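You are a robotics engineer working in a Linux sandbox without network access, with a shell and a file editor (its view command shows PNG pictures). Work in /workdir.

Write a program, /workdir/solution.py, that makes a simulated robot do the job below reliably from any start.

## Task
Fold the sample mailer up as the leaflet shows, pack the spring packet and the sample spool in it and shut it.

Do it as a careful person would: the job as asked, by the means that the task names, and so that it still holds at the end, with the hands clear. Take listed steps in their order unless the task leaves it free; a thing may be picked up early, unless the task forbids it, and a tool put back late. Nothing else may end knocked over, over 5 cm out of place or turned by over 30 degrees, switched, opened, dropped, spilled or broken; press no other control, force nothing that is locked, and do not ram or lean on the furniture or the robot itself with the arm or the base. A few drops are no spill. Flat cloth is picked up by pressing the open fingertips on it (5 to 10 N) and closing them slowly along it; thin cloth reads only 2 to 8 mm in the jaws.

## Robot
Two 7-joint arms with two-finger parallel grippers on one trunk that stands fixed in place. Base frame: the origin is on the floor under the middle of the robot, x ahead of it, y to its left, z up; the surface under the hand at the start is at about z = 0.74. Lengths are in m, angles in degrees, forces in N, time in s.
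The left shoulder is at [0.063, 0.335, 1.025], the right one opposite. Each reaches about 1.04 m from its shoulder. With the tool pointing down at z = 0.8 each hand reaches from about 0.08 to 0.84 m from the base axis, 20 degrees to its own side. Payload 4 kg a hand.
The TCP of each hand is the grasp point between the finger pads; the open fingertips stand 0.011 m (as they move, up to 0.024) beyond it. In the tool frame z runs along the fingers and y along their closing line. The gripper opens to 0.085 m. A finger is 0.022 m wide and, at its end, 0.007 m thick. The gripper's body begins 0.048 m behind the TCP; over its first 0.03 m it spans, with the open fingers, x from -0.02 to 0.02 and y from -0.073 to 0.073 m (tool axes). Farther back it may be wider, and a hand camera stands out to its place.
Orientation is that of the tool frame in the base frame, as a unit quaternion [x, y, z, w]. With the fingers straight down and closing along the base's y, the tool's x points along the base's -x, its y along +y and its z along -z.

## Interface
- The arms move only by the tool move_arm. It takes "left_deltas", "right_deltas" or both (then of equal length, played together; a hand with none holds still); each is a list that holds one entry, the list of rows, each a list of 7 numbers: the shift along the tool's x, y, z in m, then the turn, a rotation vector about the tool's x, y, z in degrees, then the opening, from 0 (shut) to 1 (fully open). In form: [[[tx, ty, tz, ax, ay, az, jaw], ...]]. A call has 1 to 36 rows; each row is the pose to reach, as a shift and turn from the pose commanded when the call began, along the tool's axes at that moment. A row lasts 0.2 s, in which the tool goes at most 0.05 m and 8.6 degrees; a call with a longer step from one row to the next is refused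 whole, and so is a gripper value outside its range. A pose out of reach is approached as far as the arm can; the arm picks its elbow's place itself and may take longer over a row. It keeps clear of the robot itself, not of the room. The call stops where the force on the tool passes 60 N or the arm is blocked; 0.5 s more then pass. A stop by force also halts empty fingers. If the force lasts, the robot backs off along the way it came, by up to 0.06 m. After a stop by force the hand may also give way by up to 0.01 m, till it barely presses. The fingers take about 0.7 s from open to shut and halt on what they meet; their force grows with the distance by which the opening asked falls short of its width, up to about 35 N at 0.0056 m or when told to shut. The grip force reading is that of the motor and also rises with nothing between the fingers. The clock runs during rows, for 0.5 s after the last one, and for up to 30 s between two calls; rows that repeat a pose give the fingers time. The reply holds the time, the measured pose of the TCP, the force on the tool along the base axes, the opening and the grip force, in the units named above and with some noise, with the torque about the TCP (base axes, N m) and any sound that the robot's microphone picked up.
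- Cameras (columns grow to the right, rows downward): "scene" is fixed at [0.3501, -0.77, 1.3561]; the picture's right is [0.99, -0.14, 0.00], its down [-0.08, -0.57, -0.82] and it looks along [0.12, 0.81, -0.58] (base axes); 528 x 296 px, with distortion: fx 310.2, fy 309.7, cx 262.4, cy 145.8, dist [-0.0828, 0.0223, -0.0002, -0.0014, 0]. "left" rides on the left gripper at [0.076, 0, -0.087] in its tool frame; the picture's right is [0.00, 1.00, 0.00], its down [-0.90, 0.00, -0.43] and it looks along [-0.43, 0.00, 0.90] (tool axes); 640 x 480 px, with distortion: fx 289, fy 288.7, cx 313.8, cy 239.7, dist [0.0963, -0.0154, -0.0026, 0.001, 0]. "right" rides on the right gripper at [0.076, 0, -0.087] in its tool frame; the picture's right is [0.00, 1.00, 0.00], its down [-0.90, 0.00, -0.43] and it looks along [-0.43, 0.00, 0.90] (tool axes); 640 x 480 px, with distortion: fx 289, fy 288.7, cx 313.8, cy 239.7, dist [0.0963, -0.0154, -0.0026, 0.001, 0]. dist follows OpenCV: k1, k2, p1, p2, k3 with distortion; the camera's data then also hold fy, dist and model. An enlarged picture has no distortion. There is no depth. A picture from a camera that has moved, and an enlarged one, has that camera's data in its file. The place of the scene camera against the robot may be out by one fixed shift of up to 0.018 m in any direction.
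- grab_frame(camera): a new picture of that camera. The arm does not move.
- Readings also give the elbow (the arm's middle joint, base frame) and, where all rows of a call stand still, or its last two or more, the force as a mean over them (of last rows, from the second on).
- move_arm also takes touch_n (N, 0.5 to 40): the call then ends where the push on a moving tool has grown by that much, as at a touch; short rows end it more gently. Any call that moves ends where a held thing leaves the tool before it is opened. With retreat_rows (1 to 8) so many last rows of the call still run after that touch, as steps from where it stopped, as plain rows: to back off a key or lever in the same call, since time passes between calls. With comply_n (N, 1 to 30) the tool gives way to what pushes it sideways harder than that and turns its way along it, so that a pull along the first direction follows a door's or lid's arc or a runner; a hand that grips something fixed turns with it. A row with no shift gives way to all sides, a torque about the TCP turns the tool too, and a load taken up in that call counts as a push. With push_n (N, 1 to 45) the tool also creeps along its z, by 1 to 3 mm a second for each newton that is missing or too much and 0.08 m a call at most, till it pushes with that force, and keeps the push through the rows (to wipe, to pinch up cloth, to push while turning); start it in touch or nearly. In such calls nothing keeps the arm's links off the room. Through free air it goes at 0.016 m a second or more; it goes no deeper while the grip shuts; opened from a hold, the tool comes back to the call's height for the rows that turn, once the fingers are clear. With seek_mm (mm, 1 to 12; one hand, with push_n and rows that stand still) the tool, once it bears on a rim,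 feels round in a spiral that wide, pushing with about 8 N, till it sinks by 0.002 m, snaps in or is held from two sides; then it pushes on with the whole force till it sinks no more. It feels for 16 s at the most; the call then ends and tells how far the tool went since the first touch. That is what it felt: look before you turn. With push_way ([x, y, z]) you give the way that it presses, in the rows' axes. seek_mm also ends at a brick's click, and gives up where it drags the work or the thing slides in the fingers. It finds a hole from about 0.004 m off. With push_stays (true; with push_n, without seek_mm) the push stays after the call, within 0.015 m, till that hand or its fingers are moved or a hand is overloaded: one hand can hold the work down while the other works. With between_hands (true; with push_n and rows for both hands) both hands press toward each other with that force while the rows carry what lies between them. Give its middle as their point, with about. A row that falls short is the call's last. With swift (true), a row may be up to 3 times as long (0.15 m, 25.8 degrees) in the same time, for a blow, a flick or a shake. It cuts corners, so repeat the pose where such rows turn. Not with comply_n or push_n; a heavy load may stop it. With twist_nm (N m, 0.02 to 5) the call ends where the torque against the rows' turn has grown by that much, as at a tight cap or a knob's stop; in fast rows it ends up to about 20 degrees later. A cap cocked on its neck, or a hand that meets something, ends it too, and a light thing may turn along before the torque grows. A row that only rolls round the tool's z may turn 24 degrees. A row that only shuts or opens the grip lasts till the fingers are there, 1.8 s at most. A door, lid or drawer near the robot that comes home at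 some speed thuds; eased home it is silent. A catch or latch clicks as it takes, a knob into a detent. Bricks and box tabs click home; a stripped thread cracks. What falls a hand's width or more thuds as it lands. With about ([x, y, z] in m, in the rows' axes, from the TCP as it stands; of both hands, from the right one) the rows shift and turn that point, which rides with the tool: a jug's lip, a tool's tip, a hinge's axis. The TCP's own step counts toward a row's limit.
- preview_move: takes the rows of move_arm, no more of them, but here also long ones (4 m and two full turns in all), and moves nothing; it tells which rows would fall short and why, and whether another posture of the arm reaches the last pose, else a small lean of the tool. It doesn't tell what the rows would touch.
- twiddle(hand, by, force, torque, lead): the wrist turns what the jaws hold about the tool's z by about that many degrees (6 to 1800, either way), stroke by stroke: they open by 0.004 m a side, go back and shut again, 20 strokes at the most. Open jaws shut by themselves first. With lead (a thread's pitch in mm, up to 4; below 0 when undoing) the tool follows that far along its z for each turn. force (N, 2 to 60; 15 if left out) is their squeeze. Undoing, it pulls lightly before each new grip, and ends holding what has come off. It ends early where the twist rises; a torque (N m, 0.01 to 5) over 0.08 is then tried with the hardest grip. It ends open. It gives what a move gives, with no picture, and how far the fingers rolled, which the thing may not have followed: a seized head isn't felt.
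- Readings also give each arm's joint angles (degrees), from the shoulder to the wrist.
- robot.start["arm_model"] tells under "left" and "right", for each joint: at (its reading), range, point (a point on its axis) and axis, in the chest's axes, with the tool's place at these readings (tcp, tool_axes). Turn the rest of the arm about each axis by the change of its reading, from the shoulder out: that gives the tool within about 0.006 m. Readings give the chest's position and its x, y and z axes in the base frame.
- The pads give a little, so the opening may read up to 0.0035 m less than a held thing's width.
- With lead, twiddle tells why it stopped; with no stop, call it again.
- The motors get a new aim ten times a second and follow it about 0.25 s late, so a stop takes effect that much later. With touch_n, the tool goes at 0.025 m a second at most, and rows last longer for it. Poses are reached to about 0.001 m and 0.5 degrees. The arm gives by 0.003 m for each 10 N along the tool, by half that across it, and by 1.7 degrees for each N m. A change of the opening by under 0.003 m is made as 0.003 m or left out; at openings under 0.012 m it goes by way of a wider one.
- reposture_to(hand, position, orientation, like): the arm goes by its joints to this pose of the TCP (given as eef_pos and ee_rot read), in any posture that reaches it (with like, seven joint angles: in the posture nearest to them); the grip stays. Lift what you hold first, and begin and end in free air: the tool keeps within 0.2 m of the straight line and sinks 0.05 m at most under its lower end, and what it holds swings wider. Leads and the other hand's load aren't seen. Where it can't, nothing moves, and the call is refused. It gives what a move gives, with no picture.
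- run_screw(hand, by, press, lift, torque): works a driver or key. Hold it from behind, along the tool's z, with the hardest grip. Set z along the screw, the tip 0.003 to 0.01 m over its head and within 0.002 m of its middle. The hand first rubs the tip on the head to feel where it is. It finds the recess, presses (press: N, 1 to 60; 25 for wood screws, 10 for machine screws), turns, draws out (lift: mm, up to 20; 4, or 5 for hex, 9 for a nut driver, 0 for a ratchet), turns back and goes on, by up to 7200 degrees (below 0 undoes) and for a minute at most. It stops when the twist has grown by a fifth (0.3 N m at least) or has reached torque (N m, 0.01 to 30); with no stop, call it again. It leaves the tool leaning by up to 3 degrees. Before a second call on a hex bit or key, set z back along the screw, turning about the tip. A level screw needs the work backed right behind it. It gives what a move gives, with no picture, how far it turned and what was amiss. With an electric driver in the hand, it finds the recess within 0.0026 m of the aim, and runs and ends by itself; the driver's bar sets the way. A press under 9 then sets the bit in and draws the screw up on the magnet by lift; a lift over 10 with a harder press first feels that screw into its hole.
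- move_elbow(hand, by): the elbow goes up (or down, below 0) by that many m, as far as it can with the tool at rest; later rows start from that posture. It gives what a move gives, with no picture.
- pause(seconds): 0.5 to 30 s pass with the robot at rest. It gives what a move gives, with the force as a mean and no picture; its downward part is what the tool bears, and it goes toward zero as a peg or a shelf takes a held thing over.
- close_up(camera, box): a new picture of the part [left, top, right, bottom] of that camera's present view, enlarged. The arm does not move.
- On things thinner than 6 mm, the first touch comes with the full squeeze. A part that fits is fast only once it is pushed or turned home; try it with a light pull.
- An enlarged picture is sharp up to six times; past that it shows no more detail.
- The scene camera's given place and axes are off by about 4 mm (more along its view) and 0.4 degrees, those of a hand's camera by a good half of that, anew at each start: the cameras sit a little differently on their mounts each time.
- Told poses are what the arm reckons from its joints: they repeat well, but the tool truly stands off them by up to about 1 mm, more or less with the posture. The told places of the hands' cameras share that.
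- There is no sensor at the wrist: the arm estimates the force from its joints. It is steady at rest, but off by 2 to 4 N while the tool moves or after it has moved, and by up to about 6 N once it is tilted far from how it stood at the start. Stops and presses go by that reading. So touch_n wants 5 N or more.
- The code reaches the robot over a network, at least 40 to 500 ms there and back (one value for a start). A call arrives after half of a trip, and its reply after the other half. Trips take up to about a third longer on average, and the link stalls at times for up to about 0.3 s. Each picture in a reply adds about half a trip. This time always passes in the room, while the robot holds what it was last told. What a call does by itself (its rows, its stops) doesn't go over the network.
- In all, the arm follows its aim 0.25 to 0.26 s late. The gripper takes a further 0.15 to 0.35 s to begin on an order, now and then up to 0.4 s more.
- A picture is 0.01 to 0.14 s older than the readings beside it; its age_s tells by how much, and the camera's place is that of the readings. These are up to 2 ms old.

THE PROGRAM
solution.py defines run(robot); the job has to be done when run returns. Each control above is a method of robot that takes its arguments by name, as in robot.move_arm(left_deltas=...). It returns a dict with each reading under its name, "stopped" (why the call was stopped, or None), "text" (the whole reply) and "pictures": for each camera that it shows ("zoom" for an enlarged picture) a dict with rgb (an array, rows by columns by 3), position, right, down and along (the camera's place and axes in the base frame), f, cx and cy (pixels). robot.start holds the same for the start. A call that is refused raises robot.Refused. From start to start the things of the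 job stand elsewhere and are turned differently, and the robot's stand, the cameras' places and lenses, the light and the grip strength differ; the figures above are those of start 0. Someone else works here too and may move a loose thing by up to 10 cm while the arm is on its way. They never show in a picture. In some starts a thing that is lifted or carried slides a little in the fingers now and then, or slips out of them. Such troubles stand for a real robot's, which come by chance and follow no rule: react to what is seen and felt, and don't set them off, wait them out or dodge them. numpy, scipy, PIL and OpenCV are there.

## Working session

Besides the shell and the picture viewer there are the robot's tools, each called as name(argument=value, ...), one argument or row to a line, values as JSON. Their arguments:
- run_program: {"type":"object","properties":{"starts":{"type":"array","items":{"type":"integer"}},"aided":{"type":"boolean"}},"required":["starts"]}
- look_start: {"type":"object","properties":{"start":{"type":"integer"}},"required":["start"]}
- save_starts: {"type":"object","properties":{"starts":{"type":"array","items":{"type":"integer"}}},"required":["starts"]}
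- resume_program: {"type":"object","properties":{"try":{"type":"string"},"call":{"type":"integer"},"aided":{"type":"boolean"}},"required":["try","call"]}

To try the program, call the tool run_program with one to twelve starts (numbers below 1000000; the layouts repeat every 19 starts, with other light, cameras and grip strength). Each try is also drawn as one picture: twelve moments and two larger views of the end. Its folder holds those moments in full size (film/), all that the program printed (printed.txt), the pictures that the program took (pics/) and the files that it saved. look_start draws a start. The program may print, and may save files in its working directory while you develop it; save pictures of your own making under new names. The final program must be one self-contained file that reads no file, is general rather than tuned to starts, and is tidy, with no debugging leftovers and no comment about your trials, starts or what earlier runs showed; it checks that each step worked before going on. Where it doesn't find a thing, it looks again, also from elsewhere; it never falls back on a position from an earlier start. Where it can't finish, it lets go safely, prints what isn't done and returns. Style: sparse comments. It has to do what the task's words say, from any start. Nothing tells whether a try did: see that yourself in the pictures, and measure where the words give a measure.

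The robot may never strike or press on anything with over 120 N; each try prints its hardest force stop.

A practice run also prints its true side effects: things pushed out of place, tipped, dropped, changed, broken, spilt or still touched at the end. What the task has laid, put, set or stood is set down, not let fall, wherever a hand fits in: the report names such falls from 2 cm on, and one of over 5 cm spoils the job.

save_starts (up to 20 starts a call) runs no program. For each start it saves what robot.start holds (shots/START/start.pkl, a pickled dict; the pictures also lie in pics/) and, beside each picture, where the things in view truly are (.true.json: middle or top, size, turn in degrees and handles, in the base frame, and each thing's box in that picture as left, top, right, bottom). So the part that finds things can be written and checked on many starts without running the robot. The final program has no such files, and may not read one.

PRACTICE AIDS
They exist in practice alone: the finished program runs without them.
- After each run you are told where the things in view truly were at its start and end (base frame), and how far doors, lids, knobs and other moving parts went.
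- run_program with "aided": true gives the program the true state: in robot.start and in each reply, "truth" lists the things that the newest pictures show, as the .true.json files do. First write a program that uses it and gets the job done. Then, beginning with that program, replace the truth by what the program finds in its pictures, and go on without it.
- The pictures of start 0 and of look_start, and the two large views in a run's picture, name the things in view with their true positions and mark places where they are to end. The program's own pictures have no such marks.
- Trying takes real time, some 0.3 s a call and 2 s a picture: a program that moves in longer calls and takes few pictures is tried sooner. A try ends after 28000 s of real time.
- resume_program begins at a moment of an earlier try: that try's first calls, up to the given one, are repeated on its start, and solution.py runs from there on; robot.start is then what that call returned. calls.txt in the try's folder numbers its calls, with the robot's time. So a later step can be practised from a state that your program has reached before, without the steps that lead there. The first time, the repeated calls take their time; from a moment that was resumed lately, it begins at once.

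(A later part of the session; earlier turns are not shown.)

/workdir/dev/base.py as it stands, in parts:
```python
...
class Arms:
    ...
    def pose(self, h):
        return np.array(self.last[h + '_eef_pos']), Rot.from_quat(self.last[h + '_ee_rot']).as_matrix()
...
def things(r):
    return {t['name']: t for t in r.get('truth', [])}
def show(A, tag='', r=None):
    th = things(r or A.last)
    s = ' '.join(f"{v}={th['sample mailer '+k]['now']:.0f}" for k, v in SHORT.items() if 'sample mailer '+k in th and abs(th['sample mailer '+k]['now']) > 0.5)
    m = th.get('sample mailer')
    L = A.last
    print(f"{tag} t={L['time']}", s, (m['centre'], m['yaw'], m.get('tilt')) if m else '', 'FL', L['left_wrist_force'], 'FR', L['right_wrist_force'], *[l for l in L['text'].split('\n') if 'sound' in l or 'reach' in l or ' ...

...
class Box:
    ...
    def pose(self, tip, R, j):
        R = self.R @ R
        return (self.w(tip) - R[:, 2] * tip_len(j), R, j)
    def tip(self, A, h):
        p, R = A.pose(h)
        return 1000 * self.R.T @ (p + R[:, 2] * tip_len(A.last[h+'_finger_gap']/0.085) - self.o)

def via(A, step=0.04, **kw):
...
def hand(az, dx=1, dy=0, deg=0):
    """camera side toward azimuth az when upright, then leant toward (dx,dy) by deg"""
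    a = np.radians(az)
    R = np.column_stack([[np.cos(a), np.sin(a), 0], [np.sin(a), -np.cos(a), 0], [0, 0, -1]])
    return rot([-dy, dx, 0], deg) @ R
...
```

resume_program(
  try="006_start1",
  call=5,
  aided=true,
)

```text
start 1: the program ran to its end; ended at 67 s after 22 calls; force stops 0; side effects: sm box is still touched; picture: runs/007_start1/film.png
truly, at the start (base frame, m): sample mailer middle [0.507, -0.047, 0.741], turned -88.0 degrees; spring packet middle [0.376, -0.285, 0.749], turned 62.0 degrees; sample mailer inside top [0.511, -0.047, 0.743], turned -88.0 degrees; sample spool middle [0.579, 0.328, 0.749], turned -118.0 degrees; sample mailer right outer wall middle [0.511, -0.172, 0.741], turned to -0.0 degrees (shut 90.0, open 0.0); sample mailer right wall top middle [0.512, -0.207, 0.741], turned to 0.0 degrees (shut 90.0, open 0.0); sample mailer right inner wall middle [0.513, -0.241, 0.741], turned to 0.0 degrees (shut 90.0, open 0.0); sample mailer left inner wall middle [0.502, 0.147, 0.741], turned to 0.0 degrees (shut 90.0, open 0.0); sample mailer right front ear middle [0.424, -0.164, 0.741], turned to -0.0 degrees (shut 90.0, open 0.0); sample mailer right back ear middle [0.597, -0.159, 0.741], turned to 0.0 degrees (shut 90.0, open 0.0); sample mailer left wall top middle [0.503, 0.113, 0.741], turned to 0.0 degrees (shut 90.0, open 0.0); sample mailer left outer wall middle [0.504, 0.078, 0.741], turned to -0.0 degrees (shut 90.0, open 0.0); sample mailer front wall middle [0.42, -0.049, 0.741], turned to 0.0 degrees (shut 90.0, open 0.0); sample mailer back wall middle [0.595, -0.044, 0.741], turned to -0.0 degrees (shut 90.0, open 0.0); sample mailer left front ear middle [0.417, 0.065, 0.741],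 turned to -0.0 degrees (shut 90.0, open 0.0); sample mailer left back ear middle [0.591, 0.071, 0.741], turned to 0.0 degrees (shut 90.0, open 0.0)
truly, at the end (base frame, m): sample mailer middle [0.508, -0.047, 0.741], turned -88.0 degrees; spring packet middle [0.376, -0.285, 0.749], turned 62.0 degrees; sample mailer inside top [0.512, -0.047, 0.743], turned -88.0 degrees; sample spool middle [0.579, 0.328, 0.749], turned -118.0 degrees; sample mailer left outer wall middle [0.504, 0.078, 0.741], turned to 0.0 degrees (shut 90.0, open 0.0); sample mailer left back ear middle [0.591, 0.07, 0.742], turned to 0.0 degrees (shut 90.0, open 0.0); sample mailer front wall middle [0.42, -0.05, 0.742], turned to 0.0 degrees (shut 90.0, open 0.0); sample mailer back wall middle [0.596, -0.045, 0.741], turned to 0.0 degrees (shut 90.0, open 0.0); sample mailer right front ear middle [0.425, -0.165, 0.742], turned to 0.0 degrees (shut 90.0, open 0.0); sample mailer left wall top middle [0.503, 0.113, 0.742], turned to -0.0 degrees (shut 90.0, open 0.0); sample mailer left front ear middle [0.418, 0.065, 0.742], turned to 0.0 degrees (shut 90.0, open 0.0); sample mailer left inner wall middle [0.502, 0.147, 0.742], turned to -0.0 degrees (shut 90.0, open 0.0); sample mailer right outer wall middle [0.512, -0.172, 0.741], turned to -0.0 degrees (shut 90.0, open 0.0); sample mailer left lid wing middle [0.679, 0.063, 0.742], turned to 0.0 degrees (shut 90.0, open 0.0); sample mailer lid middle [0.682, -0.042, 0.741], turned to -0.0 degrees (shut 90.0, open 0.0); sample mailer right wall top middle [0.513, -0.207, 0.741], turned to -0.0 degrees (shut 90.0, open 0.0)
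truly, parts that move: sample mailer right outer wall turns from 90 (shut) to 0 (open) degrees: -0 at the start, -0 to -0 on the way, -0 at the end; sample mailer right wall top turns from 90 (shut) to 0 (open) degrees: 0 at the start, 0 to 0 on the way, -0 at the end; sample mailer right inner wall turns from 90 (shut) to 0 (open) degrees: 0 at the start, 0 to 0 on the way, 0 at the end; sample mailer left inner wall turns from 90 (shut) to 0 (open) degrees: 0 at the start, 0 to 0 on the way, -0 at the end; sample mailer right front ear turns from 90 (shut) to 0 (open) degrees: -0 at the start, -0 to -0 on the way, 0 at the end; sample mailer right back ear turns from 90 (shut) to 0 (open) degrees: 0 at the start, 0 to 0 on the way, 0 at the end; sample mailer left wall top turns from 90 (shut) to 0 (open) degrees: 0 at the start, 0 to 0 on the way, -0 at the end; sample mailer left outer wall turns from 90 (shut) to 0 (open) degrees: -0 at the start, -0 to -0 on the way, 0 at the end
STOPPED stopped in row 11 (right hand): the force on the tool changed by as much as was asked; the commanded pose now lies on the row's line, as far along as the tool got
table t=18.8  ([0.507, -0.047, 0.741], -88.0, 0) FL [-1.1, -1.3, 0.9] FR [-0.3, -1.3, 1.8]
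[  50.1374 -134.5108   -1.1167]
hold t=21.6  ([0.507, -0.047, 0.741], -88.0, 0) FL [-4.5, 2.6, 15.4] FR [-1.4, -2.1, 1.3]
[-49.3434  20.4326   8.181 ] chest axes: [[1.0, 0.0, 0.0003], [0.0, 1.0, -0.0001], [-0.0003, 0.0001, 1.0]]
y -126 t=23.1  ([0.508, -0.047, 0.741], -88.0, 0) FL [-4.4, 2.6, 15.5] FR [-1.3, -1.3, 2.0]
[  49.6616 -126.5668   -0.6163]
y -124.5 t=24.7  ([0.508, -0.047, 0.741], -88.0, 0) FL [-4.4, 2.6, 15.4] FR [-2.1, -1.2, 1.6]
[  49.7955 -125.3701   -0.3163]
y -123 t=26.3  ([0.508, -0.047, 0.741], -88.0, 0) FL [-4.3, 2.5, 15.3] FR [-2.7, -1.3, 3.7]
[  49.8642 -124.1368    0.5835]
a 10 t=28.0  ([0.508, -0.047, 0.741], -88.0, 0) FL [-4.3, 2.5, 15.2] FR [-0.4, -2.0, 1.7]
a 20 t=29.7  ([0.508, -0.047, 0.741], -88.0, 0) FL [-4.4, 2.5, 15.2] FR [-0.9, -0.6, 3.2]
a 30 t=31.6  ([0.508, -0.047, 0.741], -88.0, 0) FL [-4.3, 2.4, 15.3] FR [-1.0, -0.1, 1.4]
a 40 t=33.2  ([0.508, -0.047, 0.741], -88.0, 0) FL [-4.3, 2.4, 15.3] FR [0.4, -1.1, 4.4]
a 50 t=35.0  ([0.508, -0.047, 0.741], -88.0, 0) FL [-4.1, 2.4, 15.2] FR [0.9, -0.8, -0.2]
push -85 45 t=36.4  ([0.508, -0.047, 0.741], -88.0, 0) FL [-4.1, 2.3, 15.2] FR [1.6, -2.4, 1.5]
push -65 45 t=37.6  ([0.508, -0.047, 0.741], -88.0, 0) FL [-4.2, 2.4, 15.2] FR [-0.8, -1.0, 1.0]
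push -120 45 t=39.4  ([0.508, -0.047, 0.741], -88.0, 0) FL [-4.2, 2.2, 15.2] FR [-0.1, -0.5, 2.5]
  wait t=42.3  ([0.508, -0.047, 0.741], -88.0, 0) FL [-4.0, 2.3, 15.3] FR [-0.2, -0.6, 2.2]
push -45 45 t=44.3  ([0.508, -0.047, 0.741], -88.0, 0) FL [-4.1, 2.3, 15.3] FR [-1.8, 0.7, 1.9]
push -120 45 t=46.2  ([0.508, -0.047, 0.741], -88.0, 0) FL [-4.1, 2.3, 15.3] FR [1.0, -1.0, 0.3]
  wait t=49.1  ([0.508, -0.047, 0.741], -88.0, 0) FL [-4.1, 2.2, 15.2] FR [0.8, -0.9, 0.1]
push -25 35 t=51.2  ([0.508, -0.047, 0.741], -88.0, 0) FL [-4.1, 2.2, 15.5] FR [-2.3, -0.1, 2.7]
push -120 45 t=53.3  ([0.508, -0.047, 0.741], -88.0, 0) FL [-3.9, 2.1, 15.2] FR [-1.1, -1.1, 1.3]
  wait t=56.2  ([0.508, -0.047, 0.741], -88.0, 0) FL [-3.9, 2.1, 15.2] FR [-1.0, -1.0, 1.4]
  wait t=67.0  ([0.508, -0.047, 0.741], -88.0, 0) FL [-3.7, 2.0, 15.1] FR [-0.8, -1.0, 1.4]
```

```bash
cd /workdir; cat > dev/e5.py <<'EOF'
def run(robot):
    A = Arms(robot)
    B = Box(robot.start)
    RL = hand(0,-1,0,35)
    RR = hand(180)
    via(A, left=[B.pose([-50,20,11],RL,0)], right=[B.pose([50,-133,3],RR,0)])
    via(A, left=[A.cmd['left']]*4, push_n=20, push_stays=True, push_way=list(A.cmd['left'][1].T@[0,0,-1]))
    def trial(name,RR,j,off):
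        off=np.array(off,float)
        P=lambda y,z: B.pose(np.array([50,y,z])-RR@off,RR,j)
        via(A, right=[P(-128,12),P(-124,0.5),P(-124,0.5)])
        for y in (-119,-117,-115):
            via(A, right=[P(y,0.5)]*2); show(A,f'{name} y {y}'); print(B.tip(A,'right')+RR@off, A.last['right_finger_gap'])
        arc=lambda a,r=58.5: P(-56.5-r*np.cos(np.radians(a)),0.5+r*np.sin(np.radians(a)))
        via(A, right=[arc(2),arc(5),arc(10)]); show(A,'a10')
        up=things(A.last)['sample mailer front wall']['now']>3
        if up:
            via(A, right=[arc(15),arc(20)]); show(A,'a20')
        via(A, right=[P(-128,20)]); show(A,'back')
        return up
    trial('yside',hand(180),0,[0,6.5,-1.1])
    trial('xside',hand(90),0,[11,0,-1.1])
    trial('xside lean in',hand(90,0,1,8),0,[11,0,-1.1])
    trial('pad',hand(180,0,-1,8),0.4,[0,-17,-1.1-0.97])
EOF
cat dev/base.py dev/e5.py > solution.py
```

```text
(no output)
```

resume_program(
  try="006_start1",
  call=5,
  aided=true,
)

```text
start 1: the program ran to its end; ended at 55 s after 26 calls; force stops 0; side effects: sm box is still touched; picture: runs/008_start1/film.png
truly, at the start (base frame, m): sample mailer middle [0.507, -0.047, 0.741], turned -88.0 degrees; spring packet middle [0.376, -0.285, 0.749], turned 62.0 degrees; sample mailer inside top [0.511, -0.047, 0.743], turned -88.0 degrees; sample spool middle [0.579, 0.328, 0.749], turned -118.0 degrees; sample mailer right outer wall middle [0.511, -0.172, 0.741], turned to -0.0 degrees (shut 90.0, open 0.0); sample mailer right wall top middle [0.512, -0.207, 0.741], turned to 0.0 degrees (shut 90.0, open 0.0); sample mailer right inner wall middle [0.513, -0.241, 0.741], turned to 0.0 degrees (shut 90.0, open 0.0); sample mailer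 left inner wall middle [0.502, 0.147, 0.741], turned to 0.0 degrees (shut 90.0, open 0.0); sample mailer right front ear middle [0.424, -0.164, 0.741], turned to -0.0 degrees (shut 90.0, open 0.0); sample mailer right back ear middle [0.597, -0.159, 0.741], turned to 0.0 degrees (shut 90.0, open 0.0); sample mailer left wall top middle [0.503, 0.113, 0.741], turned to 0.0 degrees (shut 90.0, open 0.0); sample mailer left outer wall middle [0.504, 0.078, 0.741], turned to -0.0 degrees (shut 90.0, open 0.0); sample mailer front wall middle [0.42, -0.049, 0.741], turned to 0.0 degrees (shut 90.0, open 0.0); sample mailer back wall middle [0.595, -0.044, 0.741], turned to -0.0 degrees (shut 90.0, open 0.0); sample mailer left front ear middle [0.417, 0.065, 0.741], turned to -0.0 degrees (shut 90.0, open 0.0); sample mailer left back ear middle [0.591, 0.071, 0.741], turned to 0.0 degrees (shut 90.0, open 0.0)
truly, at the end (base frame, m): sample mailer middle [0.51, -0.048, 0.741], turned -87.0 degrees; spring packet middle [0.376, -0.285, 0.749], turned 62.0 degrees; sample mailer inside top [0.514, -0.048, 0.743], turned -87.0 degrees; sample spool middle [0.579, 0.328, 0.749], turned -118.0 degrees; sample mailer front wall middle [0.423, -0.052, 0.742], turned to 1.2 degrees (shut 90.0, open 0.0); sample mailer left outer wall middle [0.504, 0.077, 0.742], turned to 0.0 degrees (shut 90.0, open 0.0); sample mailer right front ear middle [0.43, -0.167, 0.742], turned to 0.0 degrees (shut 90.0, open 0.0); sample mailer left back ear middle [0.591, 0.071, 0.742], turned to 0.0 degrees (shut 90.0, open 0.0); sample mailer back wall middle [0.598, -0.043, 0.741], turned to 0.0 degrees (shut 90.0, open 0.0); sample mailer left wall top middle [0.503, 0.112, 0.742], turned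 to -0.0 degrees (shut 90.0, open 0.0); sample mailer left front ear middle [0.418, 0.063, 0.742], turned to 0.0 degrees (shut 90.0, open 0.0); sample mailer left inner wall middle [0.501, 0.146, 0.742], turned to -0.0 degrees (shut 90.0, open 0.0); sample mailer right outer wall middle [0.517, -0.173, 0.741], turned to -0.0 degrees (shut 90.0, open 0.0); sample mailer left lid wing middle [0.68, 0.066, 0.742], turned to 0.0 degrees (shut 90.0, open 0.0); sample mailer lid middle [0.685, -0.039, 0.741], turned to -0.0 degrees (shut 90.0, open 0.0); sample mailer right wall top middle [0.518, -0.207, 0.742], turned to 0.0 degrees (shut 90.0, open 0.0)
truly, parts that move: sample mailer right outer wall turns from 90 (shut) to 0 (open) degrees: -0 at the start, -0 to -0 on the way, -0 at the end; sample mailer right wall top turns from 90 (shut) to 0 (open) degrees: 0 at the start, 0 to 0 on the way, 0 at the end; sample mailer right inner wall turns from 90 (shut) to 0 (open) degrees: 0 at the start, 0 to 0 on the way, 0 at the end; sample mailer left inner wall turns from 90 (shut) to 0 (open) degrees: 0 at the start, 0 to 0 on the way, -0 at the end; sample mailer right front ear turns from 90 (shut) to 0 (open) degrees: -0 at the start, -0 to -0 on the way, 0 at the end; sample mailer right back ear turns from 90 (shut) to 0 (open) degrees: 0 at the start, 0 to 0 on the way, 0 at the end; sample mailer left wall top turns from 90 (shut) to 0 (open) degrees: 0 at the start, 0 to 0 on the way, -0 at the end; sample mailer left outer wall turns from 90 (shut) to 0 (open) degrees: -0 at the start, -0 to -0 on the way, 0 at the end
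yside y -119 t=21.3  ([0.507, -0.047, 0.741], -88.0, 0) FL [-5.2, 2.6, 19.8] FR [-2.9, -1.8, 1.1]
[  49.3962 -118.8176    0.5835] 0.0
yside y -117 t=22.6  ([0.508, -0.047, 0.741], -88.0, 0) FL [-5.0, 2.5, 19.6] FR [-3.6, -1.3, 1.2]
[  50.3259 -117.812     0.3833] 0.0
yside y -115 t=23.9  ([0.509, -0.047, 0.741], -88.0, 0) FL [-3.9, 2.0, 19.0] FR [-2.7, -2.8, 1.7]
[  50.6358 -116.3877    0.0835] 0.0
a10 t=25.4 F=1 ([0.51, -0.047, 0.741], -87.0, 0) FL [-3.7, 1.7, 19.0] FR [-0.4, -4.0, 0.2]
back t=26.6 F=1 ([0.51, -0.047, 0.741], -87.0, 0) FL [-3.5, 1.5, 18.7] FR [1.0, -0.2, 1.9]
xside y -119 t=31.5 F=1 ([0.51, -0.047, 0.741], -87.0, 0) FL [-3.6, 1.6, 18.9] FR [-0.2, -0.2, 0.7]
[  49.4368 -118.877     0.1835] 0.0
xside y -117 t=32.8 F=1 ([0.51, -0.047, 0.741], -87.0, 0) FL [-3.6, 1.5, 19.0] FR [-1.2, -0.7, 3.1]
[  49.4792 -117.3776    0.3835] 0.0
xside y -115 t=34.1 F=1 ([0.51, -0.047, 0.741], -87.0, 0) FL [-3.3, 1.5, 18.8] FR [-3.1, -1.6, 1.2]
[  50.2749 -115.747     0.0833] 0.0
a10 t=35.8 F=1 ([0.51, -0.048, 0.741], -87.0, 0) FL [-2.9, 1.6, 20.3] FR [0.0, -2.0, 0.2]
back t=36.8 F=1 ([0.51, -0.048, 0.741], -87.0, 0) FL [-2.9, 1.7, 20.1] FR [1.6, -1.1, 1.7]
xside lean in y -119 t=39.8 F=1 ([0.51, -0.048, 0.741], -87.0, 0) FL [-2.9, 1.7, 20.4] FR [0.2, -1.6, 2.5]
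[  49.5413 -118.7108    0.286 ] 0.0
xside lean in y -117 t=41.1 F=1 ([0.51, -0.048, 0.741], -87.0, 0) FL [-2.8, 1.6, 20.3] FR [1.2, -2.7, 2.5]
[  49.9892 -117.0228    0.386 ] 0.0
xside lean in y -115 t=42.4 F=1 ([0.51, -0.048, 0.741], -87.0, 0) FL [-2.8, 1.6, 20.3] FR [-1.7, -0.7, 4.2]
[  49.7806 -115.7648    0.0928] 0.0
a10 t=43.9 F=1 ([0.51, -0.048, 0.741], -87.0, 0) FL [-2.9, 1.5, 20.4] FR [-0.5, -1.2, 1.6]
back t=45.0 F=1 ([0.51, -0.048, 0.741], -87.0, 0) FL [-2.9, 1.8, 20.6] FR [0.7, 0.3, 3.5]
pad y -119 t=50.0 F=1 ([0.51, -0.048, 0.741], -87.0, 0) FL [-2.7, 1.4, 20.3] FR [-0.8, -2.0, 7.3]
[  49.5314 -120.377     1.5506] 0.0343
pad y -117 t=51.3 F=1 ([0.51, -0.048, 0.741], -87.0, 0) FL [-2.7, 1.3, 20.3] FR [-3.3, -1.5, 8.5]
[  49.4909 -118.275     1.6506] 0.0343
pad y -115 t=52.6 F=1 ([0.51, -0.048, 0.741], -87.0, 0) FL [-2.7, 1.4, 20.4] FR [-2.7, -1.1, 8.0]
[  49.4333 -116.7728    1.7506] 0.0343
a10 t=54.1 F=1 ([0.51, -0.048, 0.741], -87.0, 0) FL [-2.7, 1.5, 20.6] FR [-0.8, 0.0, 1.6]
back t=55.2 F=1 ([0.51, -0.048, 0.741], -87.0, 0) FL [-2.6, 1.2, 20.2] FR [0.5, -2.1, 1.1]
```

```bash
cd /workdir; cat > dev/e5.py <<'EOF'
def run(robot):
    A = Arms(robot)
    B = Box(robot.start)
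    RL = hand(0,-1,0.5,35)
    RR = hand(180)
    X=35
    via(A, left=[B.pose([X,30,25],RL,0),B.pose([X,30,12],RL,0)], right=[B.pose([X,-133,3],RR,0)])
    via(A, left=[A.cmd['left']]*4, push_n=20, push_stays=True, push_way=list(A.cmd['left'][1].T@[0,0,-1]))
    def trial(name,RR,j,off):
        off=np.array(off,float)
        P=lambda y,z: B.pose(np.array([X,y,z])-RR@off,RR,j)
        via(A, right=[P(-128,12),P(-124,0.5),P(-124,0.5)])
        for y in (-119,-116.5):
            via(A, right=[P(y,0.5)]*2); show(A,f'{name} y {y}'); print(B.tip(A,'right')+RR@off, A.last['right_finger_gap'])
        arc=lambda a,r=60: P(-56.5-r*np.cos(np.radians(a)),0.5+r*np.sin(np.radians(a)))
        via(A, right=[arc(2),arc(5),arc(10)]); show(A,'a10')
        up=things(A.last)['sample mailer front wall']['now']>3
        if up:
            via(A, right=[arc(15),arc(20)]); show(A,'a20')
            via(A, right=[arc(25),arc(30),arc(35),arc(40),arc(45)]); show(A,'a45')
            for y,z in ((-122,40),(-58,45),(-120,45),(-33,45),(-120,45),(-15,35),(-120,45)):
                via(A, right=[P(y,z)], step=0.02); show(A,f'push {y} {z}')
            A.last=robot.pause(seconds=8); show(A,'  wait')
        else:
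            via(A, right=[P(-128,20)]); show(A,'back')
        return up
    trial('yside',hand(180),0,[0,6.5,-1.1]) or trial('xside',hand(90),0,[11,0,-1.1])
EOF
cat dev/base.py dev/e5.py > solution.py
```

```text
(no output)
```

resume_program(
  try="006_start1",
  call=5,
  aided=true,
)

```text
start 1: the program ran to its end; ended at 36 s after 12 calls; force stops 0; side effects: sm box is still touched; picture: runs/009_start1/film.png
truly, at the start (base frame, m): sample mailer middle [0.507, -0.047, 0.741], turned -88.0 degrees; spring packet middle [0.376, -0.285, 0.749], turned 62.0 degrees; sample mailer inside top [0.511, -0.047, 0.743], turned -88.0 degrees; sample spool middle [0.579, 0.328, 0.749], turned -118.0 degrees; sample mailer right outer wall middle [0.511, -0.172, 0.741], turned to -0.0 degrees (shut 90.0, open 0.0); sample mailer right wall top middle [0.512, -0.207, 0.741], turned to 0.0 degrees (shut 90.0, open 0.0); sample mailer right inner wall middle [0.513, -0.241, 0.741], turned to 0.0 degrees (shut 90.0, open 0.0); sample mailer left inner wall middle [0.502, 0.147, 0.741], turned to 0.0 degrees (shut 90.0, open 0.0); sample mailer right front ear middle [0.424, -0.164, 0.741], turned to -0.0 degrees (shut 90.0, open 0.0); sample mailer right back ear middle [0.597, -0.159, 0.741], turned to 0.0 degrees (shut 90.0, open 0.0); sample mailer left wall top middle [0.503, 0.113, 0.741], turned to 0.0 degrees (shut 90.0, open 0.0); sample mailer left outer wall middle [0.504, 0.078, 0.741], turned to -0.0 degrees (shut 90.0, open 0.0); sample mailer front wall middle [0.42, -0.049, 0.741], turned to 0.0 degrees (shut 90.0, open 0.0); sample mailer back wall middle [0.595, -0.044, 0.741], turned to -0.0 degrees (shut 90.0,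 open 0.0); sample mailer left front ear middle [0.417, 0.065, 0.741], turned to -0.0 degrees (shut 90.0, open 0.0); sample mailer left back ear middle [0.591, 0.071, 0.741], turned to 0.0 degrees (shut 90.0, open 0.0)
truly, at the end (base frame, m): sample mailer middle [0.509, -0.048, 0.741], turned -88.0 degrees; spring packet middle [0.376, -0.285, 0.749], turned 62.0 degrees; sample mailer inside top [0.513, -0.048, 0.743], turned -88.0 degrees; sample spool middle [0.579, 0.328, 0.749], turned -118.0 degrees; sample mailer back wall middle [0.597, -0.045, 0.742], turned to 0.0 degrees (shut 90.0, open 0.0); sample mailer front wall middle [0.421, -0.05, 0.742], turned to 1.0 degrees (shut 90.0, open 0.0); sample mailer right front ear middle [0.426, -0.165, 0.742], turned to 0.0 degrees (shut 90.0, open 0.0); sample mailer right back ear middle [0.599, -0.16, 0.742], turned to 0.0 degrees (shut 90.0, open 0.0); sample mailer right outer wall middle [0.513, -0.173, 0.742], turned to 0.0 degrees (shut 90.0, open 0.0); sample mailer lid middle [0.683, -0.042, 0.742], turned to -0.0 degrees (shut 90.0, open 0.0); sample mailer right wall top middle [0.514, -0.207, 0.742], turned to -0.0 degrees (shut 90.0, open 0.0); sample mailer left back ear middle [0.592, 0.07, 0.742], turned to 0.0 degrees (shut 90.0, open 0.0); sample mailer left outer wall middle [0.505, 0.077, 0.742], turned to 0.0 degrees (shut 90.0, open 0.0); sample mailer right lid wing middle [0.687, -0.147, 0.742], turned to 0.0 degrees (shut 90.0, open 0.0); sample mailer left front ear middle [0.419, 0.064, 0.742], turned to 0.0 degrees (shut 90.0, open 0.0); sample mailer right inner wall middle [0.515, -0.242, 0.742], turned to -0.0 degrees (shut 90.0, open 0.0)
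truly, parts that move: sample mailer right outer wall turns from 90 (shut) to 0 (open) degrees: -0 at the start, -0 to -0 on the way, 0 at the end; sample mailer right wall top turns from 90 (shut) to 0 (open) degrees: 0 at the start, 0 to 0 on the way, -0 at the end; sample mailer right inner wall turns from 90 (shut) to 0 (open) degrees: 0 at the start, 0 to 0 on the way, -0 at the end; sample mailer left inner wall turns from 90 (shut) to 0 (open) degrees: 0 at the start, 0 to 0 on the way, 0 at the end; sample mailer right front ear turns from 90 (shut) to 0 (open) degrees: -0 at the start, -0 to -0 on the way, 0 at the end; sample mailer right back ear turns from 90 (shut) to 0 (open) degrees: 0 at the start, 0 to 0 on the way, 0 at the end; sample mailer left wall top turns from 90 (shut) to 0 (open) degrees: 0 at the start, 0 to 0 on the way, 0 at the end; sample mailer left outer wall turns from 90 (shut) to 0 (open) degrees: -0 at the start, -0 to -0 on the way, 0 at the end
yside y -119 t=22.2  ([0.508, -0.047, 0.741], -88.0, 0) FL [-5.8, 5.2, 20.9] FR [0.8, 0.1, 0.8]
[  35.2735 -119.4184    0.6835] 0.0
yside y -116.5 t=23.6  ([0.508, -0.047, 0.741], -88.0, 0) FL [-5.6, 5.1, 20.9] FR [-2.0, -0.6, 4.5]
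[  34.6294 -117.4679    1.8833] 0.0
a10 t=25.1  ([0.508, -0.047, 0.741], -88.0, 0) FL [-5.7, 4.8, 20.9] FR [0.0, -1.9, 2.4]
back t=26.3  ([0.508, -0.047, 0.741], -88.0, 0) FL [-5.7, 5.0, 21.0] FR [-0.4, -0.7, 0.2]
xside y -119 t=31.4  ([0.508, -0.047, 0.741], -88.0, 0) FL [-5.4, 4.7, 20.8] FR [-0.8, -0.4, 3.5]
[  34.2166 -119.2935    0.2832] 0.0
xside y -116.5 t=32.8  ([0.509, -0.048, 0.741], -88.0, 0) FL [-4.6, 4.1, 20.2] FR [-3.4, -0.4, 2.4]
[  35.2608 -117.7709    0.3833] 0.0
a10 t=34.3 F=1 ([0.509, -0.048, 0.741], -88.0, 0) FL [-4.2, 3.6, 20.2] FR [-1.1, 0.0, -0.5]
back t=35.4 F=1 ([0.509, -0.048, 0.741], -88.0, 0) FL [-4.4, 3.7, 20.3] FR [-0.6, -2.8, 0.5]
```

```bash
cd /workdir; cat > dev/e5.py <<'EOF'
def run(robot):
    A = Arms(robot)
    B = Box(robot.start)
    RL = hand(90,-0.3,1,12)
    RR = hand(180)
    X=35
    via(A, left=[B.pose([0,45,35],RL,0),B.pose([X,45,12],RL,0)], right=[B.pose([X,-140,13],hand(90),0)])
    via(A, left=[B.pose([X,45,-1],RL,0)],step=0.005); show(A,'hold'); print(B.tip(A,'left'))
    def trial(name,RR,j,off):
        off=np.array(off,float)
        P=lambda y,z: B.pose(np.array([X,y,z])-RR@off,RR,j)
        via(A, right=[P(-128,12),P(-124,0),P(-124,0)])
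        for y in (-118,-116,-114):
            via(A, right=[P(y,0)]*2); show(A,f'{name} y {y}'); print(B.tip(A,'right')+RR@off, A.last['right_finger_gap'])
        arc=lambda a,r=57.5: P(-56.5-r*np.cos(np.radians(a)),r*np.sin(np.radians(a)))
        via(A, right=[arc(1),arc(2),arc(3),arc(3)]); show(A,'a3');print(B.tip(A,'right')+RR@off)
        via(A, right=[arc(6),arc(10)]); show(A,'a10');print(B.tip(A,'right')+RR@off)
        up=things(A.last)['sample mailer front wall']['now']>3
        if up:
            via(A, right=[arc(15),arc(20)]); show(A,'a20')
            via(A, right=[arc(25),arc(30),arc(35),arc(40),arc(45)]); show(A,'a45')
            RL = hand(90,-1,0.3,35)
            via(A, left=[B.pose([X,45,15],hand(90,-0.3,1,12),0),B.pose([-50,30,15],RL,0),B.pose([-50,30,3],RL,0)])
            for y,z in ((-122,40),(-58,45),(-120,45),(-33,45),(-120,45),(-15,35),(-120,45)):
                via(A, right=[P(y,z)], step=0.02); show(A,f'push {y} {z}')
            A.last=robot.pause(seconds=8); show(A,'  wait')
        else:
            via(A, right=[P(-128,20)]); show(A,'back')
        return up
    trial('xside',hand(90,0.2,-1,1),0,[11,0,-1.1])
EOF
cat dev/base.py dev/e5.py > solution.py
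```

```text
(no output)
```

resume_program(
  try="006_start1",
  call=5,
  aided=true,
)

```text
start 1: the program ran to its end; ended at 31 s after 9 calls; force stops 0; side effects: sm box is still touched; picture: runs/010_start1/film.png
truly, at the start (base frame, m): sample mailer middle [0.507, -0.047, 0.741], turned -88.0 degrees; spring packet middle [0.376, -0.285, 0.749], turned 62.0 degrees; sample mailer inside top [0.511, -0.047, 0.743], turned -88.0 degrees; sample spool middle [0.579, 0.328, 0.749], turned -118.0 degrees; sample mailer right outer wall middle [0.511, -0.172, 0.741], turned to -0.0 degrees (shut 90.0, open 0.0); sample mailer right wall top middle [0.512, -0.207, 0.741], turned to 0.0 degrees (shut 90.0, open 0.0); sample mailer right inner wall middle [0.513, -0.241, 0.741], turned to 0.0 degrees (shut 90.0, open 0.0); sample mailer left inner wall middle [0.502, 0.147, 0.741], turned to 0.0 degrees (shut 90.0, open 0.0); sample mailer right front ear middle [0.424, -0.164, 0.741], turned to -0.0 degrees (shut 90.0, open 0.0); sample mailer right back ear middle [0.597, -0.159, 0.741], turned to 0.0 degrees (shut 90.0, open 0.0); sample mailer left wall top middle [0.503, 0.113, 0.741], turned to 0.0 degrees (shut 90.0, open 0.0); sample mailer left outer wall middle [0.504, 0.078, 0.741], turned to -0.0 degrees (shut 90.0, open 0.0); sample mailer front wall middle [0.42, -0.049, 0.741], turned to 0.0 degrees (shut 90.0, open 0.0); sample mailer back wall middle [0.595, -0.044, 0.741], turned to -0.0 degrees (shut 90.0, open 0.0); sample mailer left front ear middle [0.417, 0.065, 0.741], turned to -0.0 degrees (shut 90.0, open 0.0); sample mailer left back ear middle [0.591, 0.071, 0.741], turned to 0.0 degrees (shut 90.0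, open 0.0)
truly, at the end (base frame, m): sample mailer middle [0.51, -0.047, 0.742], turned -88.0 degrees; spring packet middle [0.376, -0.285, 0.749], turned 62.0 degrees; sample mailer inside top [0.514, -0.047, 0.743], turned -88.0 degrees; sample spool middle [0.579, 0.328, 0.749], turned -118.0 degrees; sample mailer back wall middle [0.598, -0.044, 0.741], turned to -0.0 degrees (shut 90.0, open 0.0); sample mailer front wall middle [0.422, -0.05, 0.742], turned to 0.6 degrees (shut 90.0, open 0.0); sample mailer right back ear middle [0.6, -0.159, 0.742], turned to 0.0 degrees (shut 90.0, open 0.0); sample mailer right outer wall middle [0.514, -0.172, 0.742], turned to 0.2 degrees (shut 90.0, open 0.0); sample mailer right front ear middle [0.427, -0.165, 0.742], turned to -0.0 degrees (shut 90.0, open 0.0); sample mailer lid middle [0.684, -0.042, 0.742], turned to 0.1 degrees (shut 90.0, open 0.0); sample mailer right wall top middle [0.515, -0.207, 0.742], turned to -0.0 degrees (shut 90.0, open 0.0); sample mailer right lid wing middle [0.688, -0.147, 0.742], turned to 0.0 degrees (shut 90.0, open 0.0); sample mailer left back ear middle [0.593, 0.07, 0.742], turned to 0.0 degrees (shut 90.0, open 0.0); sample mailer left front ear middle [0.42, 0.065, 0.742], turned to -0.0 degrees (shut 90.0, open 0.0); sample mailer right inner wall middle [0.516, -0.241, 0.742], turned to -0.0 degrees (shut 90.0, open 0.0); sample mailer left outer wall middle [0.506, 0.078, 0.742], turned to 0.0 degrees (shut 90.0, open 0.0)
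truly, parts that move: sample mailer right outer wall turns from 90 (shut) to 0 (open) degrees: -0 at the start, -0 to 0.3 on the way, 0.2 at the end; sample mailer right wall top turns from 90 (shut) to 0 (open) degrees: 0 at the start, 0 to 0 on the way, -0 at the end; sample mailer right inner wall turns from 90 (shut) to 0 (open) degrees: 0 at the start, 0 to 0 on the way, -0 at the end; sample mailer left inner wall turns from 90 (shut) to 0 (open) degrees: 0 at the start, 0 to 0 on the way, 0 at the end; sample mailer right front ear turns from 90 (shut) to 0 (open) degrees: -0 at the start, -0 to -0 on the way, -0 at the end; sample mailer right back ear turns from 90 (shut) to 0 (open) degrees: 0 at the start, 0 to 0 on the way, 0 at the end; sample mailer left wall top turns from 90 (shut) to 0 (open) degrees: 0 at the start, 0 to 0 on the way, 0 at the end; sample mailer left outer wall turns from 90 (shut) to 0 (open) degrees: -0 at the start, -0 to -0 on the way, 0 at the end
hold t=21.2  ([0.507, -0.047, 0.742], -88.0, 0) FL [-2.0, 1.1, 7.1] FR [-0.1, -0.2, 1.6]
[36.0881 45.5675  4.1823]
xside y -118 t=24.2  ([0.507, -0.047, 0.742], -88.0, 0) FL [-1.6, 0.9, 7.2] FR [-2.1, -1.4, 5.1]
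[  34.6813 -118.837     0.6731] 0.0
xside y -116 t=25.5  ([0.508, -0.047, 0.742], -88.0, 0) FL [-0.4, 0.2, 6.7] FR [-3.7, -2.7, 4.5]
[  34.906  -117.9915    0.4726] 0.0
xside y -114 t=26.8  ([0.509, -0.047, 0.742], -88.0, 0) FL [0.6, -0.3, 6.4] FR [-5.4, -2.3, 5.5]
[  34.6821 -117.0324    0.3721] 0.0
a3 t=28.6  ([0.51, -0.047, 0.742], -88.0, 0) FL [1.5, -0.4, 6.4] FR [-3.2, -2.8, 1.3]
[  35.2025 -116.2984    1.6725]
a10 t=29.8 B=2 ([0.51, -0.047, 0.744], -88.0, 2) FL [1.8, -0.6, 6.4] FR [-6.0, -1.8, 3.0]
[  35.3181 -115.7983    7.8717]
back t=31.1 F=1 ([0.51, -0.047, 0.742], -88.0, 0) FL [1.2, -0.4, 6.5] FR [-0.6, -0.5, 3.1]
```

```bash
cd /workdir; cat > dev/e5.py <<'EOF'
def run(robot):
    A = Arms(robot)
    B = Box(robot.start)
    RL = hand(90,-1,0.5,30)
    RR = hand(180)
    X=25
    via(A, left=[B.pose([-10,5,35],RL,0),B.pose([X,5,12],RL,0)], right=[B.pose([X,-140,13],hand(70),0)])
    via(A, left=[B.pose([X,5,-8],RL,0)],step=0.005); show(A,'hold'); print(B.tip(A,'left'))
    def trial(name,RR,j,off):
        off=np.array(off,float)
        P=lambda y,z,X=X: B.pose(np.array([X,y,z])-RR@off,RR,j)
        via(A, right=[P(-128,12),P(-124,0),P(-124,0)])
        for y in (-114,):
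            via(A, right=[P(-119,0),P(y,0),P(y,0)]); show(A,f'{name} y {y}'); print(B.tip(A,'right')+RR@off, A.last['right_finger_gap'])
        arc=lambda a,r=57.5: P(-56.5-r*np.cos(np.radians(a)),r*np.sin(np.radians(a)))
        via(A, right=[arc(3),arc(6),arc(10)]); show(A,'a10');print(B.tip(A,'right')+RR@off)
        up=things(A.last)['sample mailer front wall']['now']>3
        if up:
            via(A, right=[arc(15),arc(20)]); show(A,'a20')
            via(A, right=[arc(25),arc(30),arc(35),arc(40),arc(45)]); show(A,'a45')
            via(A, right=[P(-107,36),P(-107,30)]); show(A,'off')
            via(A, left=[B.pose([X,5,15],RL,0),B.pose([-50,30,15],RL,0),B.pose([-50,30,-8],RL,0)])
            for y,z in ((-122,40),(-58,45),(-120,45),(-33,45),(-120,45),(-15,35),(-120,45)):
                via(A, right=[P(y,z,55)], step=0.02); show(A,f'push {y} {z}')
            A.last=robot.pause(seconds=8); show(A,'  wait')
        else:
            via(A, right=[P(-128,20)]); show(A,'back')
        return up
    trial('xside',hand(90,0.2,-1,1),0,[11,0,-1.1])
EOF
cat dev/base.py dev/e5.py > solution.py
```

```text
(no output)
```

resume_program(
  try="006_start1",
  call=5,
  aided=true,
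)

```text
start 1: the program ran to its end; ended at 28 s after 6 calls; force stops 0; side effects: sm box is still touched; picture: runs/011_start1/film.png
truly, at the start (base frame, m): sample mailer middle [0.507, -0.047, 0.741], turned -88.0 degrees; spring packet middle [0.376, -0.285, 0.749], turned 62.0 degrees; sample mailer inside top [0.511, -0.047, 0.743], turned -88.0 degrees; sample spool middle [0.579, 0.328, 0.749], turned -118.0 degrees; sample mailer right outer wall middle [0.511, -0.172, 0.741], turned to -0.0 degrees (shut 90.0, open 0.0); sample mailer right wall top middle [0.512, -0.207, 0.741], turned to 0.0 degrees (shut 90.0, open 0.0); sample mailer right inner wall middle [0.513, -0.241, 0.741], turned to 0.0 degrees (shut 90.0, open 0.0); sample mailer left inner wall middle [0.502, 0.147, 0.741], turned to 0.0 degrees (shut 90.0, open 0.0); sample mailer right front ear middle [0.424, -0.164, 0.741], turned to -0.0 degrees (shut 90.0, open 0.0); sample mailer right back ear middle [0.597, -0.159, 0.741], turned to 0.0 degrees (shut 90.0, open 0.0); sample mailer left wall top middle [0.503, 0.113, 0.741], turned to 0.0 degrees (shut 90.0, open 0.0); sample mailer left outer wall middle [0.504, 0.078, 0.741], turned to -0.0 degrees (shut 90.0, open 0.0); sample mailer front wall middle [0.42, -0.049, 0.741], turned to 0.0 degrees (shut 90.0, open 0.0); sample mailer back wall middle [0.595, -0.044, 0.741], turned to -0.0 degrees (shut 90.0, open 0.0); sample mailer left front ear middle [0.417, 0.065, 0.741], turned to -0.0 degrees (shut 90.0, open 0.0); sample mailer left back ear middle [0.591, 0.071, 0.741], turned to 0.0 degrees (shut 90.0, open 0.0)
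truly, at the end (base frame, m): sample mailer middle [0.51, -0.048, 0.741], turned -88.0 degrees; spring packet middle [0.376, -0.285, 0.749], turned 62.0 degrees; sample mailer inside top [0.514, -0.048, 0.743], turned -88.0 degrees; sample spool middle [0.579, 0.328, 0.749], turned -118.0 degrees; sample mailer front wall middle [0.422, -0.05, 0.742], turned to 1.0 degrees (shut 90.0, open 0.0); sample mailer back wall middle [0.598, -0.045, 0.741], turned to -0.0 degrees (shut 90.0, open 0.0); sample mailer right outer wall middle [0.514, -0.173, 0.742], turned to 0.0 degrees (shut 90.0, open 0.0); sample mailer right front ear middle [0.427, -0.165, 0.742], turned to 0.0 degrees (shut 90.0, open 0.0); sample mailer right back ear middle [0.6, -0.16, 0.742], turned to 0.0 degrees (shut 90.0, open 0.0); sample mailer left outer wall middle [0.506, 0.077, 0.742], turned to 0.0 degrees (shut 90.0, open 0.0); sample mailer right wall top middle [0.515, -0.208, 0.742], turned to -0.0 degrees (shut 90.0, open 0.0); sample mailer left back ear middle [0.593, 0.07, 0.742], turned to 0.0 degrees (shut 90.0, open 0.0); sample mailer left front ear middle [0.42, 0.064, 0.742], turned to 0.0 degrees (shut 90.0, open 0.0); sample mailer lid middle [0.684, -0.042, 0.741], turned to 0.0 degrees (shut 90.0, open 0.0); sample mailer left wall top middle [0.505, 0.112, 0.742], turned to 0.0 degrees (shut 90.0, open 0.0); sample mailer right inner wall middle [0.516, -0.242, 0.742], turned to -0.0 degrees (shut 90.0, open 0.0)
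truly, parts that move: sample mailer right outer wall turns from 90 (shut) to 0 (open) degrees: -0 at the start, -0 to -0 on the way, 0 at the end; sample mailer right wall top turns from 90 (shut) to 0 (open) degrees: 0 at the start, 0 to 0 on the way, -0 at the end; sample mailer right inner wall turns from 90 (shut) to 0 (open) degrees: 0 at the start, 0 to 0 on the way, -0 at the end; sample mailer left inner wall turns from 90 (shut) to 0 (open) degrees: 0 at the start, 0 to 0 on the way, 0 at the end; sample mailer right front ear turns from 90 (shut) to 0 (open) degrees: -0 at the start, -0 to -0 on the way, 0 at the end; sample mailer right back ear turns from 90 (shut) to 0 (open) degrees: 0 at the start, 0 to 0 on the way, 0 at the end; sample mailer left wall top turns from 90 (shut) to 0 (open) degrees: 0 at the start, 0 to 0 on the way, 0 at the end; sample mailer left outer wall turns from 90 (shut) to 0 (open) degrees: -0 at the start, -0 to -0 on the way, 0 at the end
hold t=21.4  ([0.508, -0.047, 0.741], -88.0, 0) FL [-6.2, 4.5, 19.4] FR [-1.6, -2.4, 2.6]
[26.3988  5.8207  4.9225]
xside y -114 t=24.7  ([0.509, -0.048, 0.741], -88.0, 0) FL [-4.4, 3.3, 18.4] FR [-4.4, -1.6, 5.3]
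[  25.1306 -117.0678    0.5735] 0.0
a10 t=26.3 F=1 ([0.51, -0.048, 0.741], -88.0, 0) FL [-3.4, 2.4, 18.5] FR [-1.1, -0.8, 2.5]
[  25.3488 -112.8268    8.9757]
back t=27.5 F=1 ([0.51, -0.048, 0.741], -88.0, 0) FL [-3.3, 2.3, 18.2] FR [2.0, -0.6, 0.9]
```

```bash
cd /workdir; cat > dev/e5.py <<'EOF'
def run(robot):
    A = Arms(robot)
    B = Box(robot.start)
    RL = hand(90,-1,0.5,30)
    X=25
    via(A, left=[B.pose([-10,5,35],RL,0),B.pose([X,5,12],RL,0)], right=[B.pose([X,-140,13],hand(70),0)])
    via(A, left=[B.pose([X,5,6],RL,0),B.pose([X-3,0,-12],RL,0)],step=0.005); show(A,'hold'); print(B.tip(A,'left'))
    def trial(name,RR,j,off,y):
        off=np.array(off,float)
        P=lambda y,z,X=X: B.pose(np.array([X,y,z])-RR@off,RR,j)
        via(A, right=[P(-128,12),P(-124,0),P(-124,0)])
        via(A, right=[P(-119,0),P(-114,0.5),P(y,1),P(y,1)]); show(A,f'{name} y {y}'); print(B.tip(A,'right')+RR@off, A.last['right_finger_gap'])
        arc=lambda a: P(y+63-63*np.cos(np.radians(a)),1+63*np.sin(np.radians(a)))
        for a in (2,4,6,10):
            via(A, right=[arc(a-1),arc(a),arc(a),arc(a)]); show(A,f'a{a}');print(B.tip(A,'right')+RR@off)
        up=things(A.last)['sample mailer front wall']['now']>3
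        if up:
            via(A, right=[arc(15),arc(20)]); show(A,'a20')
            via(A, right=[arc(25),arc(30)]); show(A,'a30')
            via(A, right=[P(-100,30)]); show(A,'off')
            via(A, left=[B.pose([X,5,15],RL,0),B.pose([-50,30,15],RL,0),B.pose([-52,28,-8],RL,0)])
            for y,z in ((-122,30),(-58,45),(-120,45),(-33,45),(-120,45),(-15,35),(-120,45)):
                via(A, right=[P(y,z,55)], step=0.02); show(A,f'push {y} {z}')
            A.last=robot.pause(seconds=8); show(A,'  wait')
        else:
            via(A, right=[P(-128,20)]); show(A,'back')
        return up
    trial('xside',hand(90,0.2,-1,1),0,[11,0,-1.1],-110) or trial('xside',hand(90,0.2,1,5),0,[11,0,-1.1],-103)
EOF
cat dev/base.py dev/e5.py > solution.py
```

```text
(no output)
```

resume_program(
  try="006_start1",
  call=5,
  aided=true,
)

```text
start 1: the program ran to its end; ended at 60 s after 20 calls; force stops 0; side effects: sm box is still touched; picture: runs/012_start1/film.png
truly, at the start (base frame, m): sample mailer middle [0.507, -0.047, 0.741], turned -88.0 degrees; spring packet middle [0.376, -0.285, 0.749], turned 62.0 degrees; sample mailer inside top [0.511, -0.047, 0.743], turned -88.0 degrees; sample spool middle [0.579, 0.328, 0.749], turned -118.0 degrees; sample mailer right outer wall middle [0.511, -0.172, 0.741], turned to -0.0 degrees (shut 90.0, open 0.0); sample mailer right wall top middle [0.512, -0.207, 0.741], turned to 0.0 degrees (shut 90.0, open 0.0); sample mailer right inner wall middle [0.513, -0.241, 0.741], turned to 0.0 degrees (shut 90.0, open 0.0); sample mailer left inner wall middle [0.502, 0.147, 0.741], turned to 0.0 degrees (shut 90.0, open 0.0); sample mailer right front ear middle [0.424, -0.164, 0.741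], turned to -0.0 degrees (shut 90.0, open 0.0); sample mailer right back ear middle [0.597, -0.159, 0.741], turned to 0.0 degrees (shut 90.0, open 0.0); sample mailer left wall top middle [0.503, 0.113, 0.741], turned to 0.0 degrees (shut 90.0, open 0.0); sample mailer left outer wall middle [0.504, 0.078, 0.741], turned to -0.0 degrees (shut 90.0, open 0.0); sample mailer front wall middle [0.42, -0.049, 0.741], turned to 0.0 degrees (shut 90.0, open 0.0); sample mailer back wall middle [0.595, -0.044, 0.741], turned to -0.0 degrees (shut 90.0, open 0.0); sample mailer left front ear middle [0.417, 0.065, 0.741], turned to -0.0 degrees (shut 90.0, open 0.0); sample mailer left back ear middle [0.591, 0.071, 0.741], turned to 0.0 degrees (shut 90.0, open 0.0)
truly, at the end (base frame, m): sample mailer middle [0.508, -0.045, 0.741], turned -88.0 degrees; spring packet middle [0.376, -0.285, 0.749], turned 62.0 degrees; sample mailer inside top [0.512, -0.045, 0.743], turned -88.0 degrees; sample spool middle [0.579, 0.328, 0.749], turned -118.0 degrees; sample mailer left outer wall middle [0.504, 0.08, 0.742], turned to 0.0 degrees (shut 90.0, open 0.0); sample mailer left back ear middle [0.591, 0.072, 0.742], turned to 0.0 degrees (shut 90.0, open 0.0); sample mailer back wall middle [0.596, -0.043, 0.741], turned to 0.0 degrees (shut 90.0, open 0.0); sample mailer front wall middle [0.42, -0.048, 0.742], turned to 0.0 degrees (shut 90.0, open 0.0); sample mailer right front ear middle [0.425, -0.163, 0.742], turned to 0.0 degrees (shut 90.0, open 0.0); sample mailer left wall top middle [0.503, 0.114, 0.742], turned to -0.0 degrees (shut 90.0, open 0.0); sample mailer left front ear middle [0.418, 0.067, 0.742], turned to 0.0 degrees (shut 90.0, open 0.0); sample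 mailer left inner wall middle [0.502, 0.149, 0.742], turned to -0.0 degrees (shut 90.0, open 0.0); sample mailer left lid wing middle [0.679, 0.065, 0.742], turned to 0.0 degrees (shut 90.0, open 0.0); sample mailer lid middle [0.682, -0.04, 0.741], turned to -0.0 degrees (shut 90.0, open 0.0); sample mailer right outer wall middle [0.512, -0.17, 0.742], turned to 0.0 degrees (shut 90.0, open 0.0); sample mailer right wall top middle [0.513, -0.205, 0.742], turned to -0.0 degrees (shut 90.0, open 0.0)
truly, parts that move: sample mailer right outer wall turns from 90 (shut) to 0 (open) degrees: -0 at the start, -0 to -0 on the way, 0 at the end; sample mailer right wall top turns from 90 (shut) to 0 (open) degrees: 0 at the start, 0 to 0 on the way, -0 at the end; sample mailer right inner wall turns from 90 (shut) to 0 (open) degrees: 0 at the start, 0 to 0 on the way, -0 at the end; sample mailer left inner wall turns from 90 (shut) to 0 (open) degrees: 0 at the start, 0 to 0 on the way, -0 at the end; sample mailer right front ear turns from 90 (shut) to 0 (open) degrees: -0 at the start, -0 to -0 on the way, 0 at the end; sample mailer right back ear turns from 90 (shut) to 0 (open) degrees: 0 at the start, 0 to 0 on the way, 0 at the end; sample mailer left wall top turns from 90 (shut) to 0 (open) degrees: 0 at the start, 0 to 0 on the way, -0 at the end; sample mailer left outer wall turns from 90 (shut) to 0 (open) degrees: -0 at the start, -0 to -0 on the way, 0 at the end
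hold t=21.6  ([0.507, -0.047, 0.741], -88.0, 0) FL [-1.4, 0.6, 21.9] FR [-1.6, -2.6, 2.7]
[25.9999  5.0037  4.6793]
xside y -110 t=25.2  ([0.509, -0.047, 0.741], -88.0, 0) FL [-0.5, 1.1, 21.7] FR [-12.5, -2.9, 6.1]
[  25.2695 -117.46      0.4713] 0.0
a2 t=26.9  ([0.51, -0.047, 0.741], -88.0, 0) FL [0.4, 0.0, 21.2] FR [-10.6, -1.7, 3.2]
[  25.4977 -116.4661    0.9713]
a4 t=28.7 F=2 ([0.51, -0.047, 0.741], -88.0, 0) FL [0.5, -0.3, 21.3] FR [-10.3, -2.4, 1.6]
[  25.4977 -116.4661    2.5713]
a6 t=30.4 F=4 ([0.51, -0.047, 0.741], -88.0, 0) FL [0.4, -0.1, 21.0] FR [-10.2, -2.6, 1.5]
[  25.3977 -116.4633    4.8713]
a10 t=32.1 F=8 ([0.51, -0.047, 0.741], -88.0, 0) FL [0.6, -0.3, 21.3] FR [-8.8, -1.0, 0.3]
[  25.6197 -115.7177    8.5713]
a20 t=33.3  ([0.51, -0.047, 0.741], -88.0, 0) FL [0.6, -0.5, 21.3] FR [-1.4, -2.1, 1.8]
a30 t=34.6  ([0.51, -0.047, 0.741], -88.0, 0) FL [0.3, -0.2, 21.5] FR [0.7, -1.1, 0.8]
off t=35.8  ([0.51, -0.047, 0.741], -88.0, 0) FL [0.5, -0.4, 21.3] FR [0.3, -2.4, 0.8]
push -122 30 t=38.8  ([0.508, -0.045, 0.741], -88.0, 0) FL [-3.5, 2.0, 18.2] FR [-0.2, -1.4, 0.9]
push -58 45 t=40.5  ([0.508, -0.045, 0.741], -88.0, 0) FL [-3.6, 2.2, 18.3] FR [-1.0, -1.8, 1.3]
push -120 45 t=42.3  ([0.508, -0.045, 0.741], -88.0, 0) FL [-3.2, 2.1, 17.8] FR [-0.6, -2.5, 0.8]
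push -33 45 t=44.3  ([0.508, -0.045, 0.741], -88.0, 0) FL [-3.6, 2.1, 18.5] FR [-2.2, -1.1, 2.7]
push -120 45 t=46.2  ([0.508, -0.045, 0.741], -88.0, 0) FL [-3.4, 2.0, 18.3] FR [0.7, -0.9, 1.2]
push -15 35 t=48.3  ([0.508, -0.045, 0.741], -88.0, 0) FL [-3.6, 1.9, 18.2] FR [0.5, -1.1, 3.0]
push -120 45 t=50.5  ([0.508, -0.045, 0.741], -88.0, 0) FL [-3.2, 1.9, 18.3] FR [0.2, -0.8, 0.8]
  wait t=59.3  ([0.508, -0.045, 0.741], -88.0, 0) FL [-3.0, 1.8, 18.0] FR [0.4, -0.4, 0.7]
```

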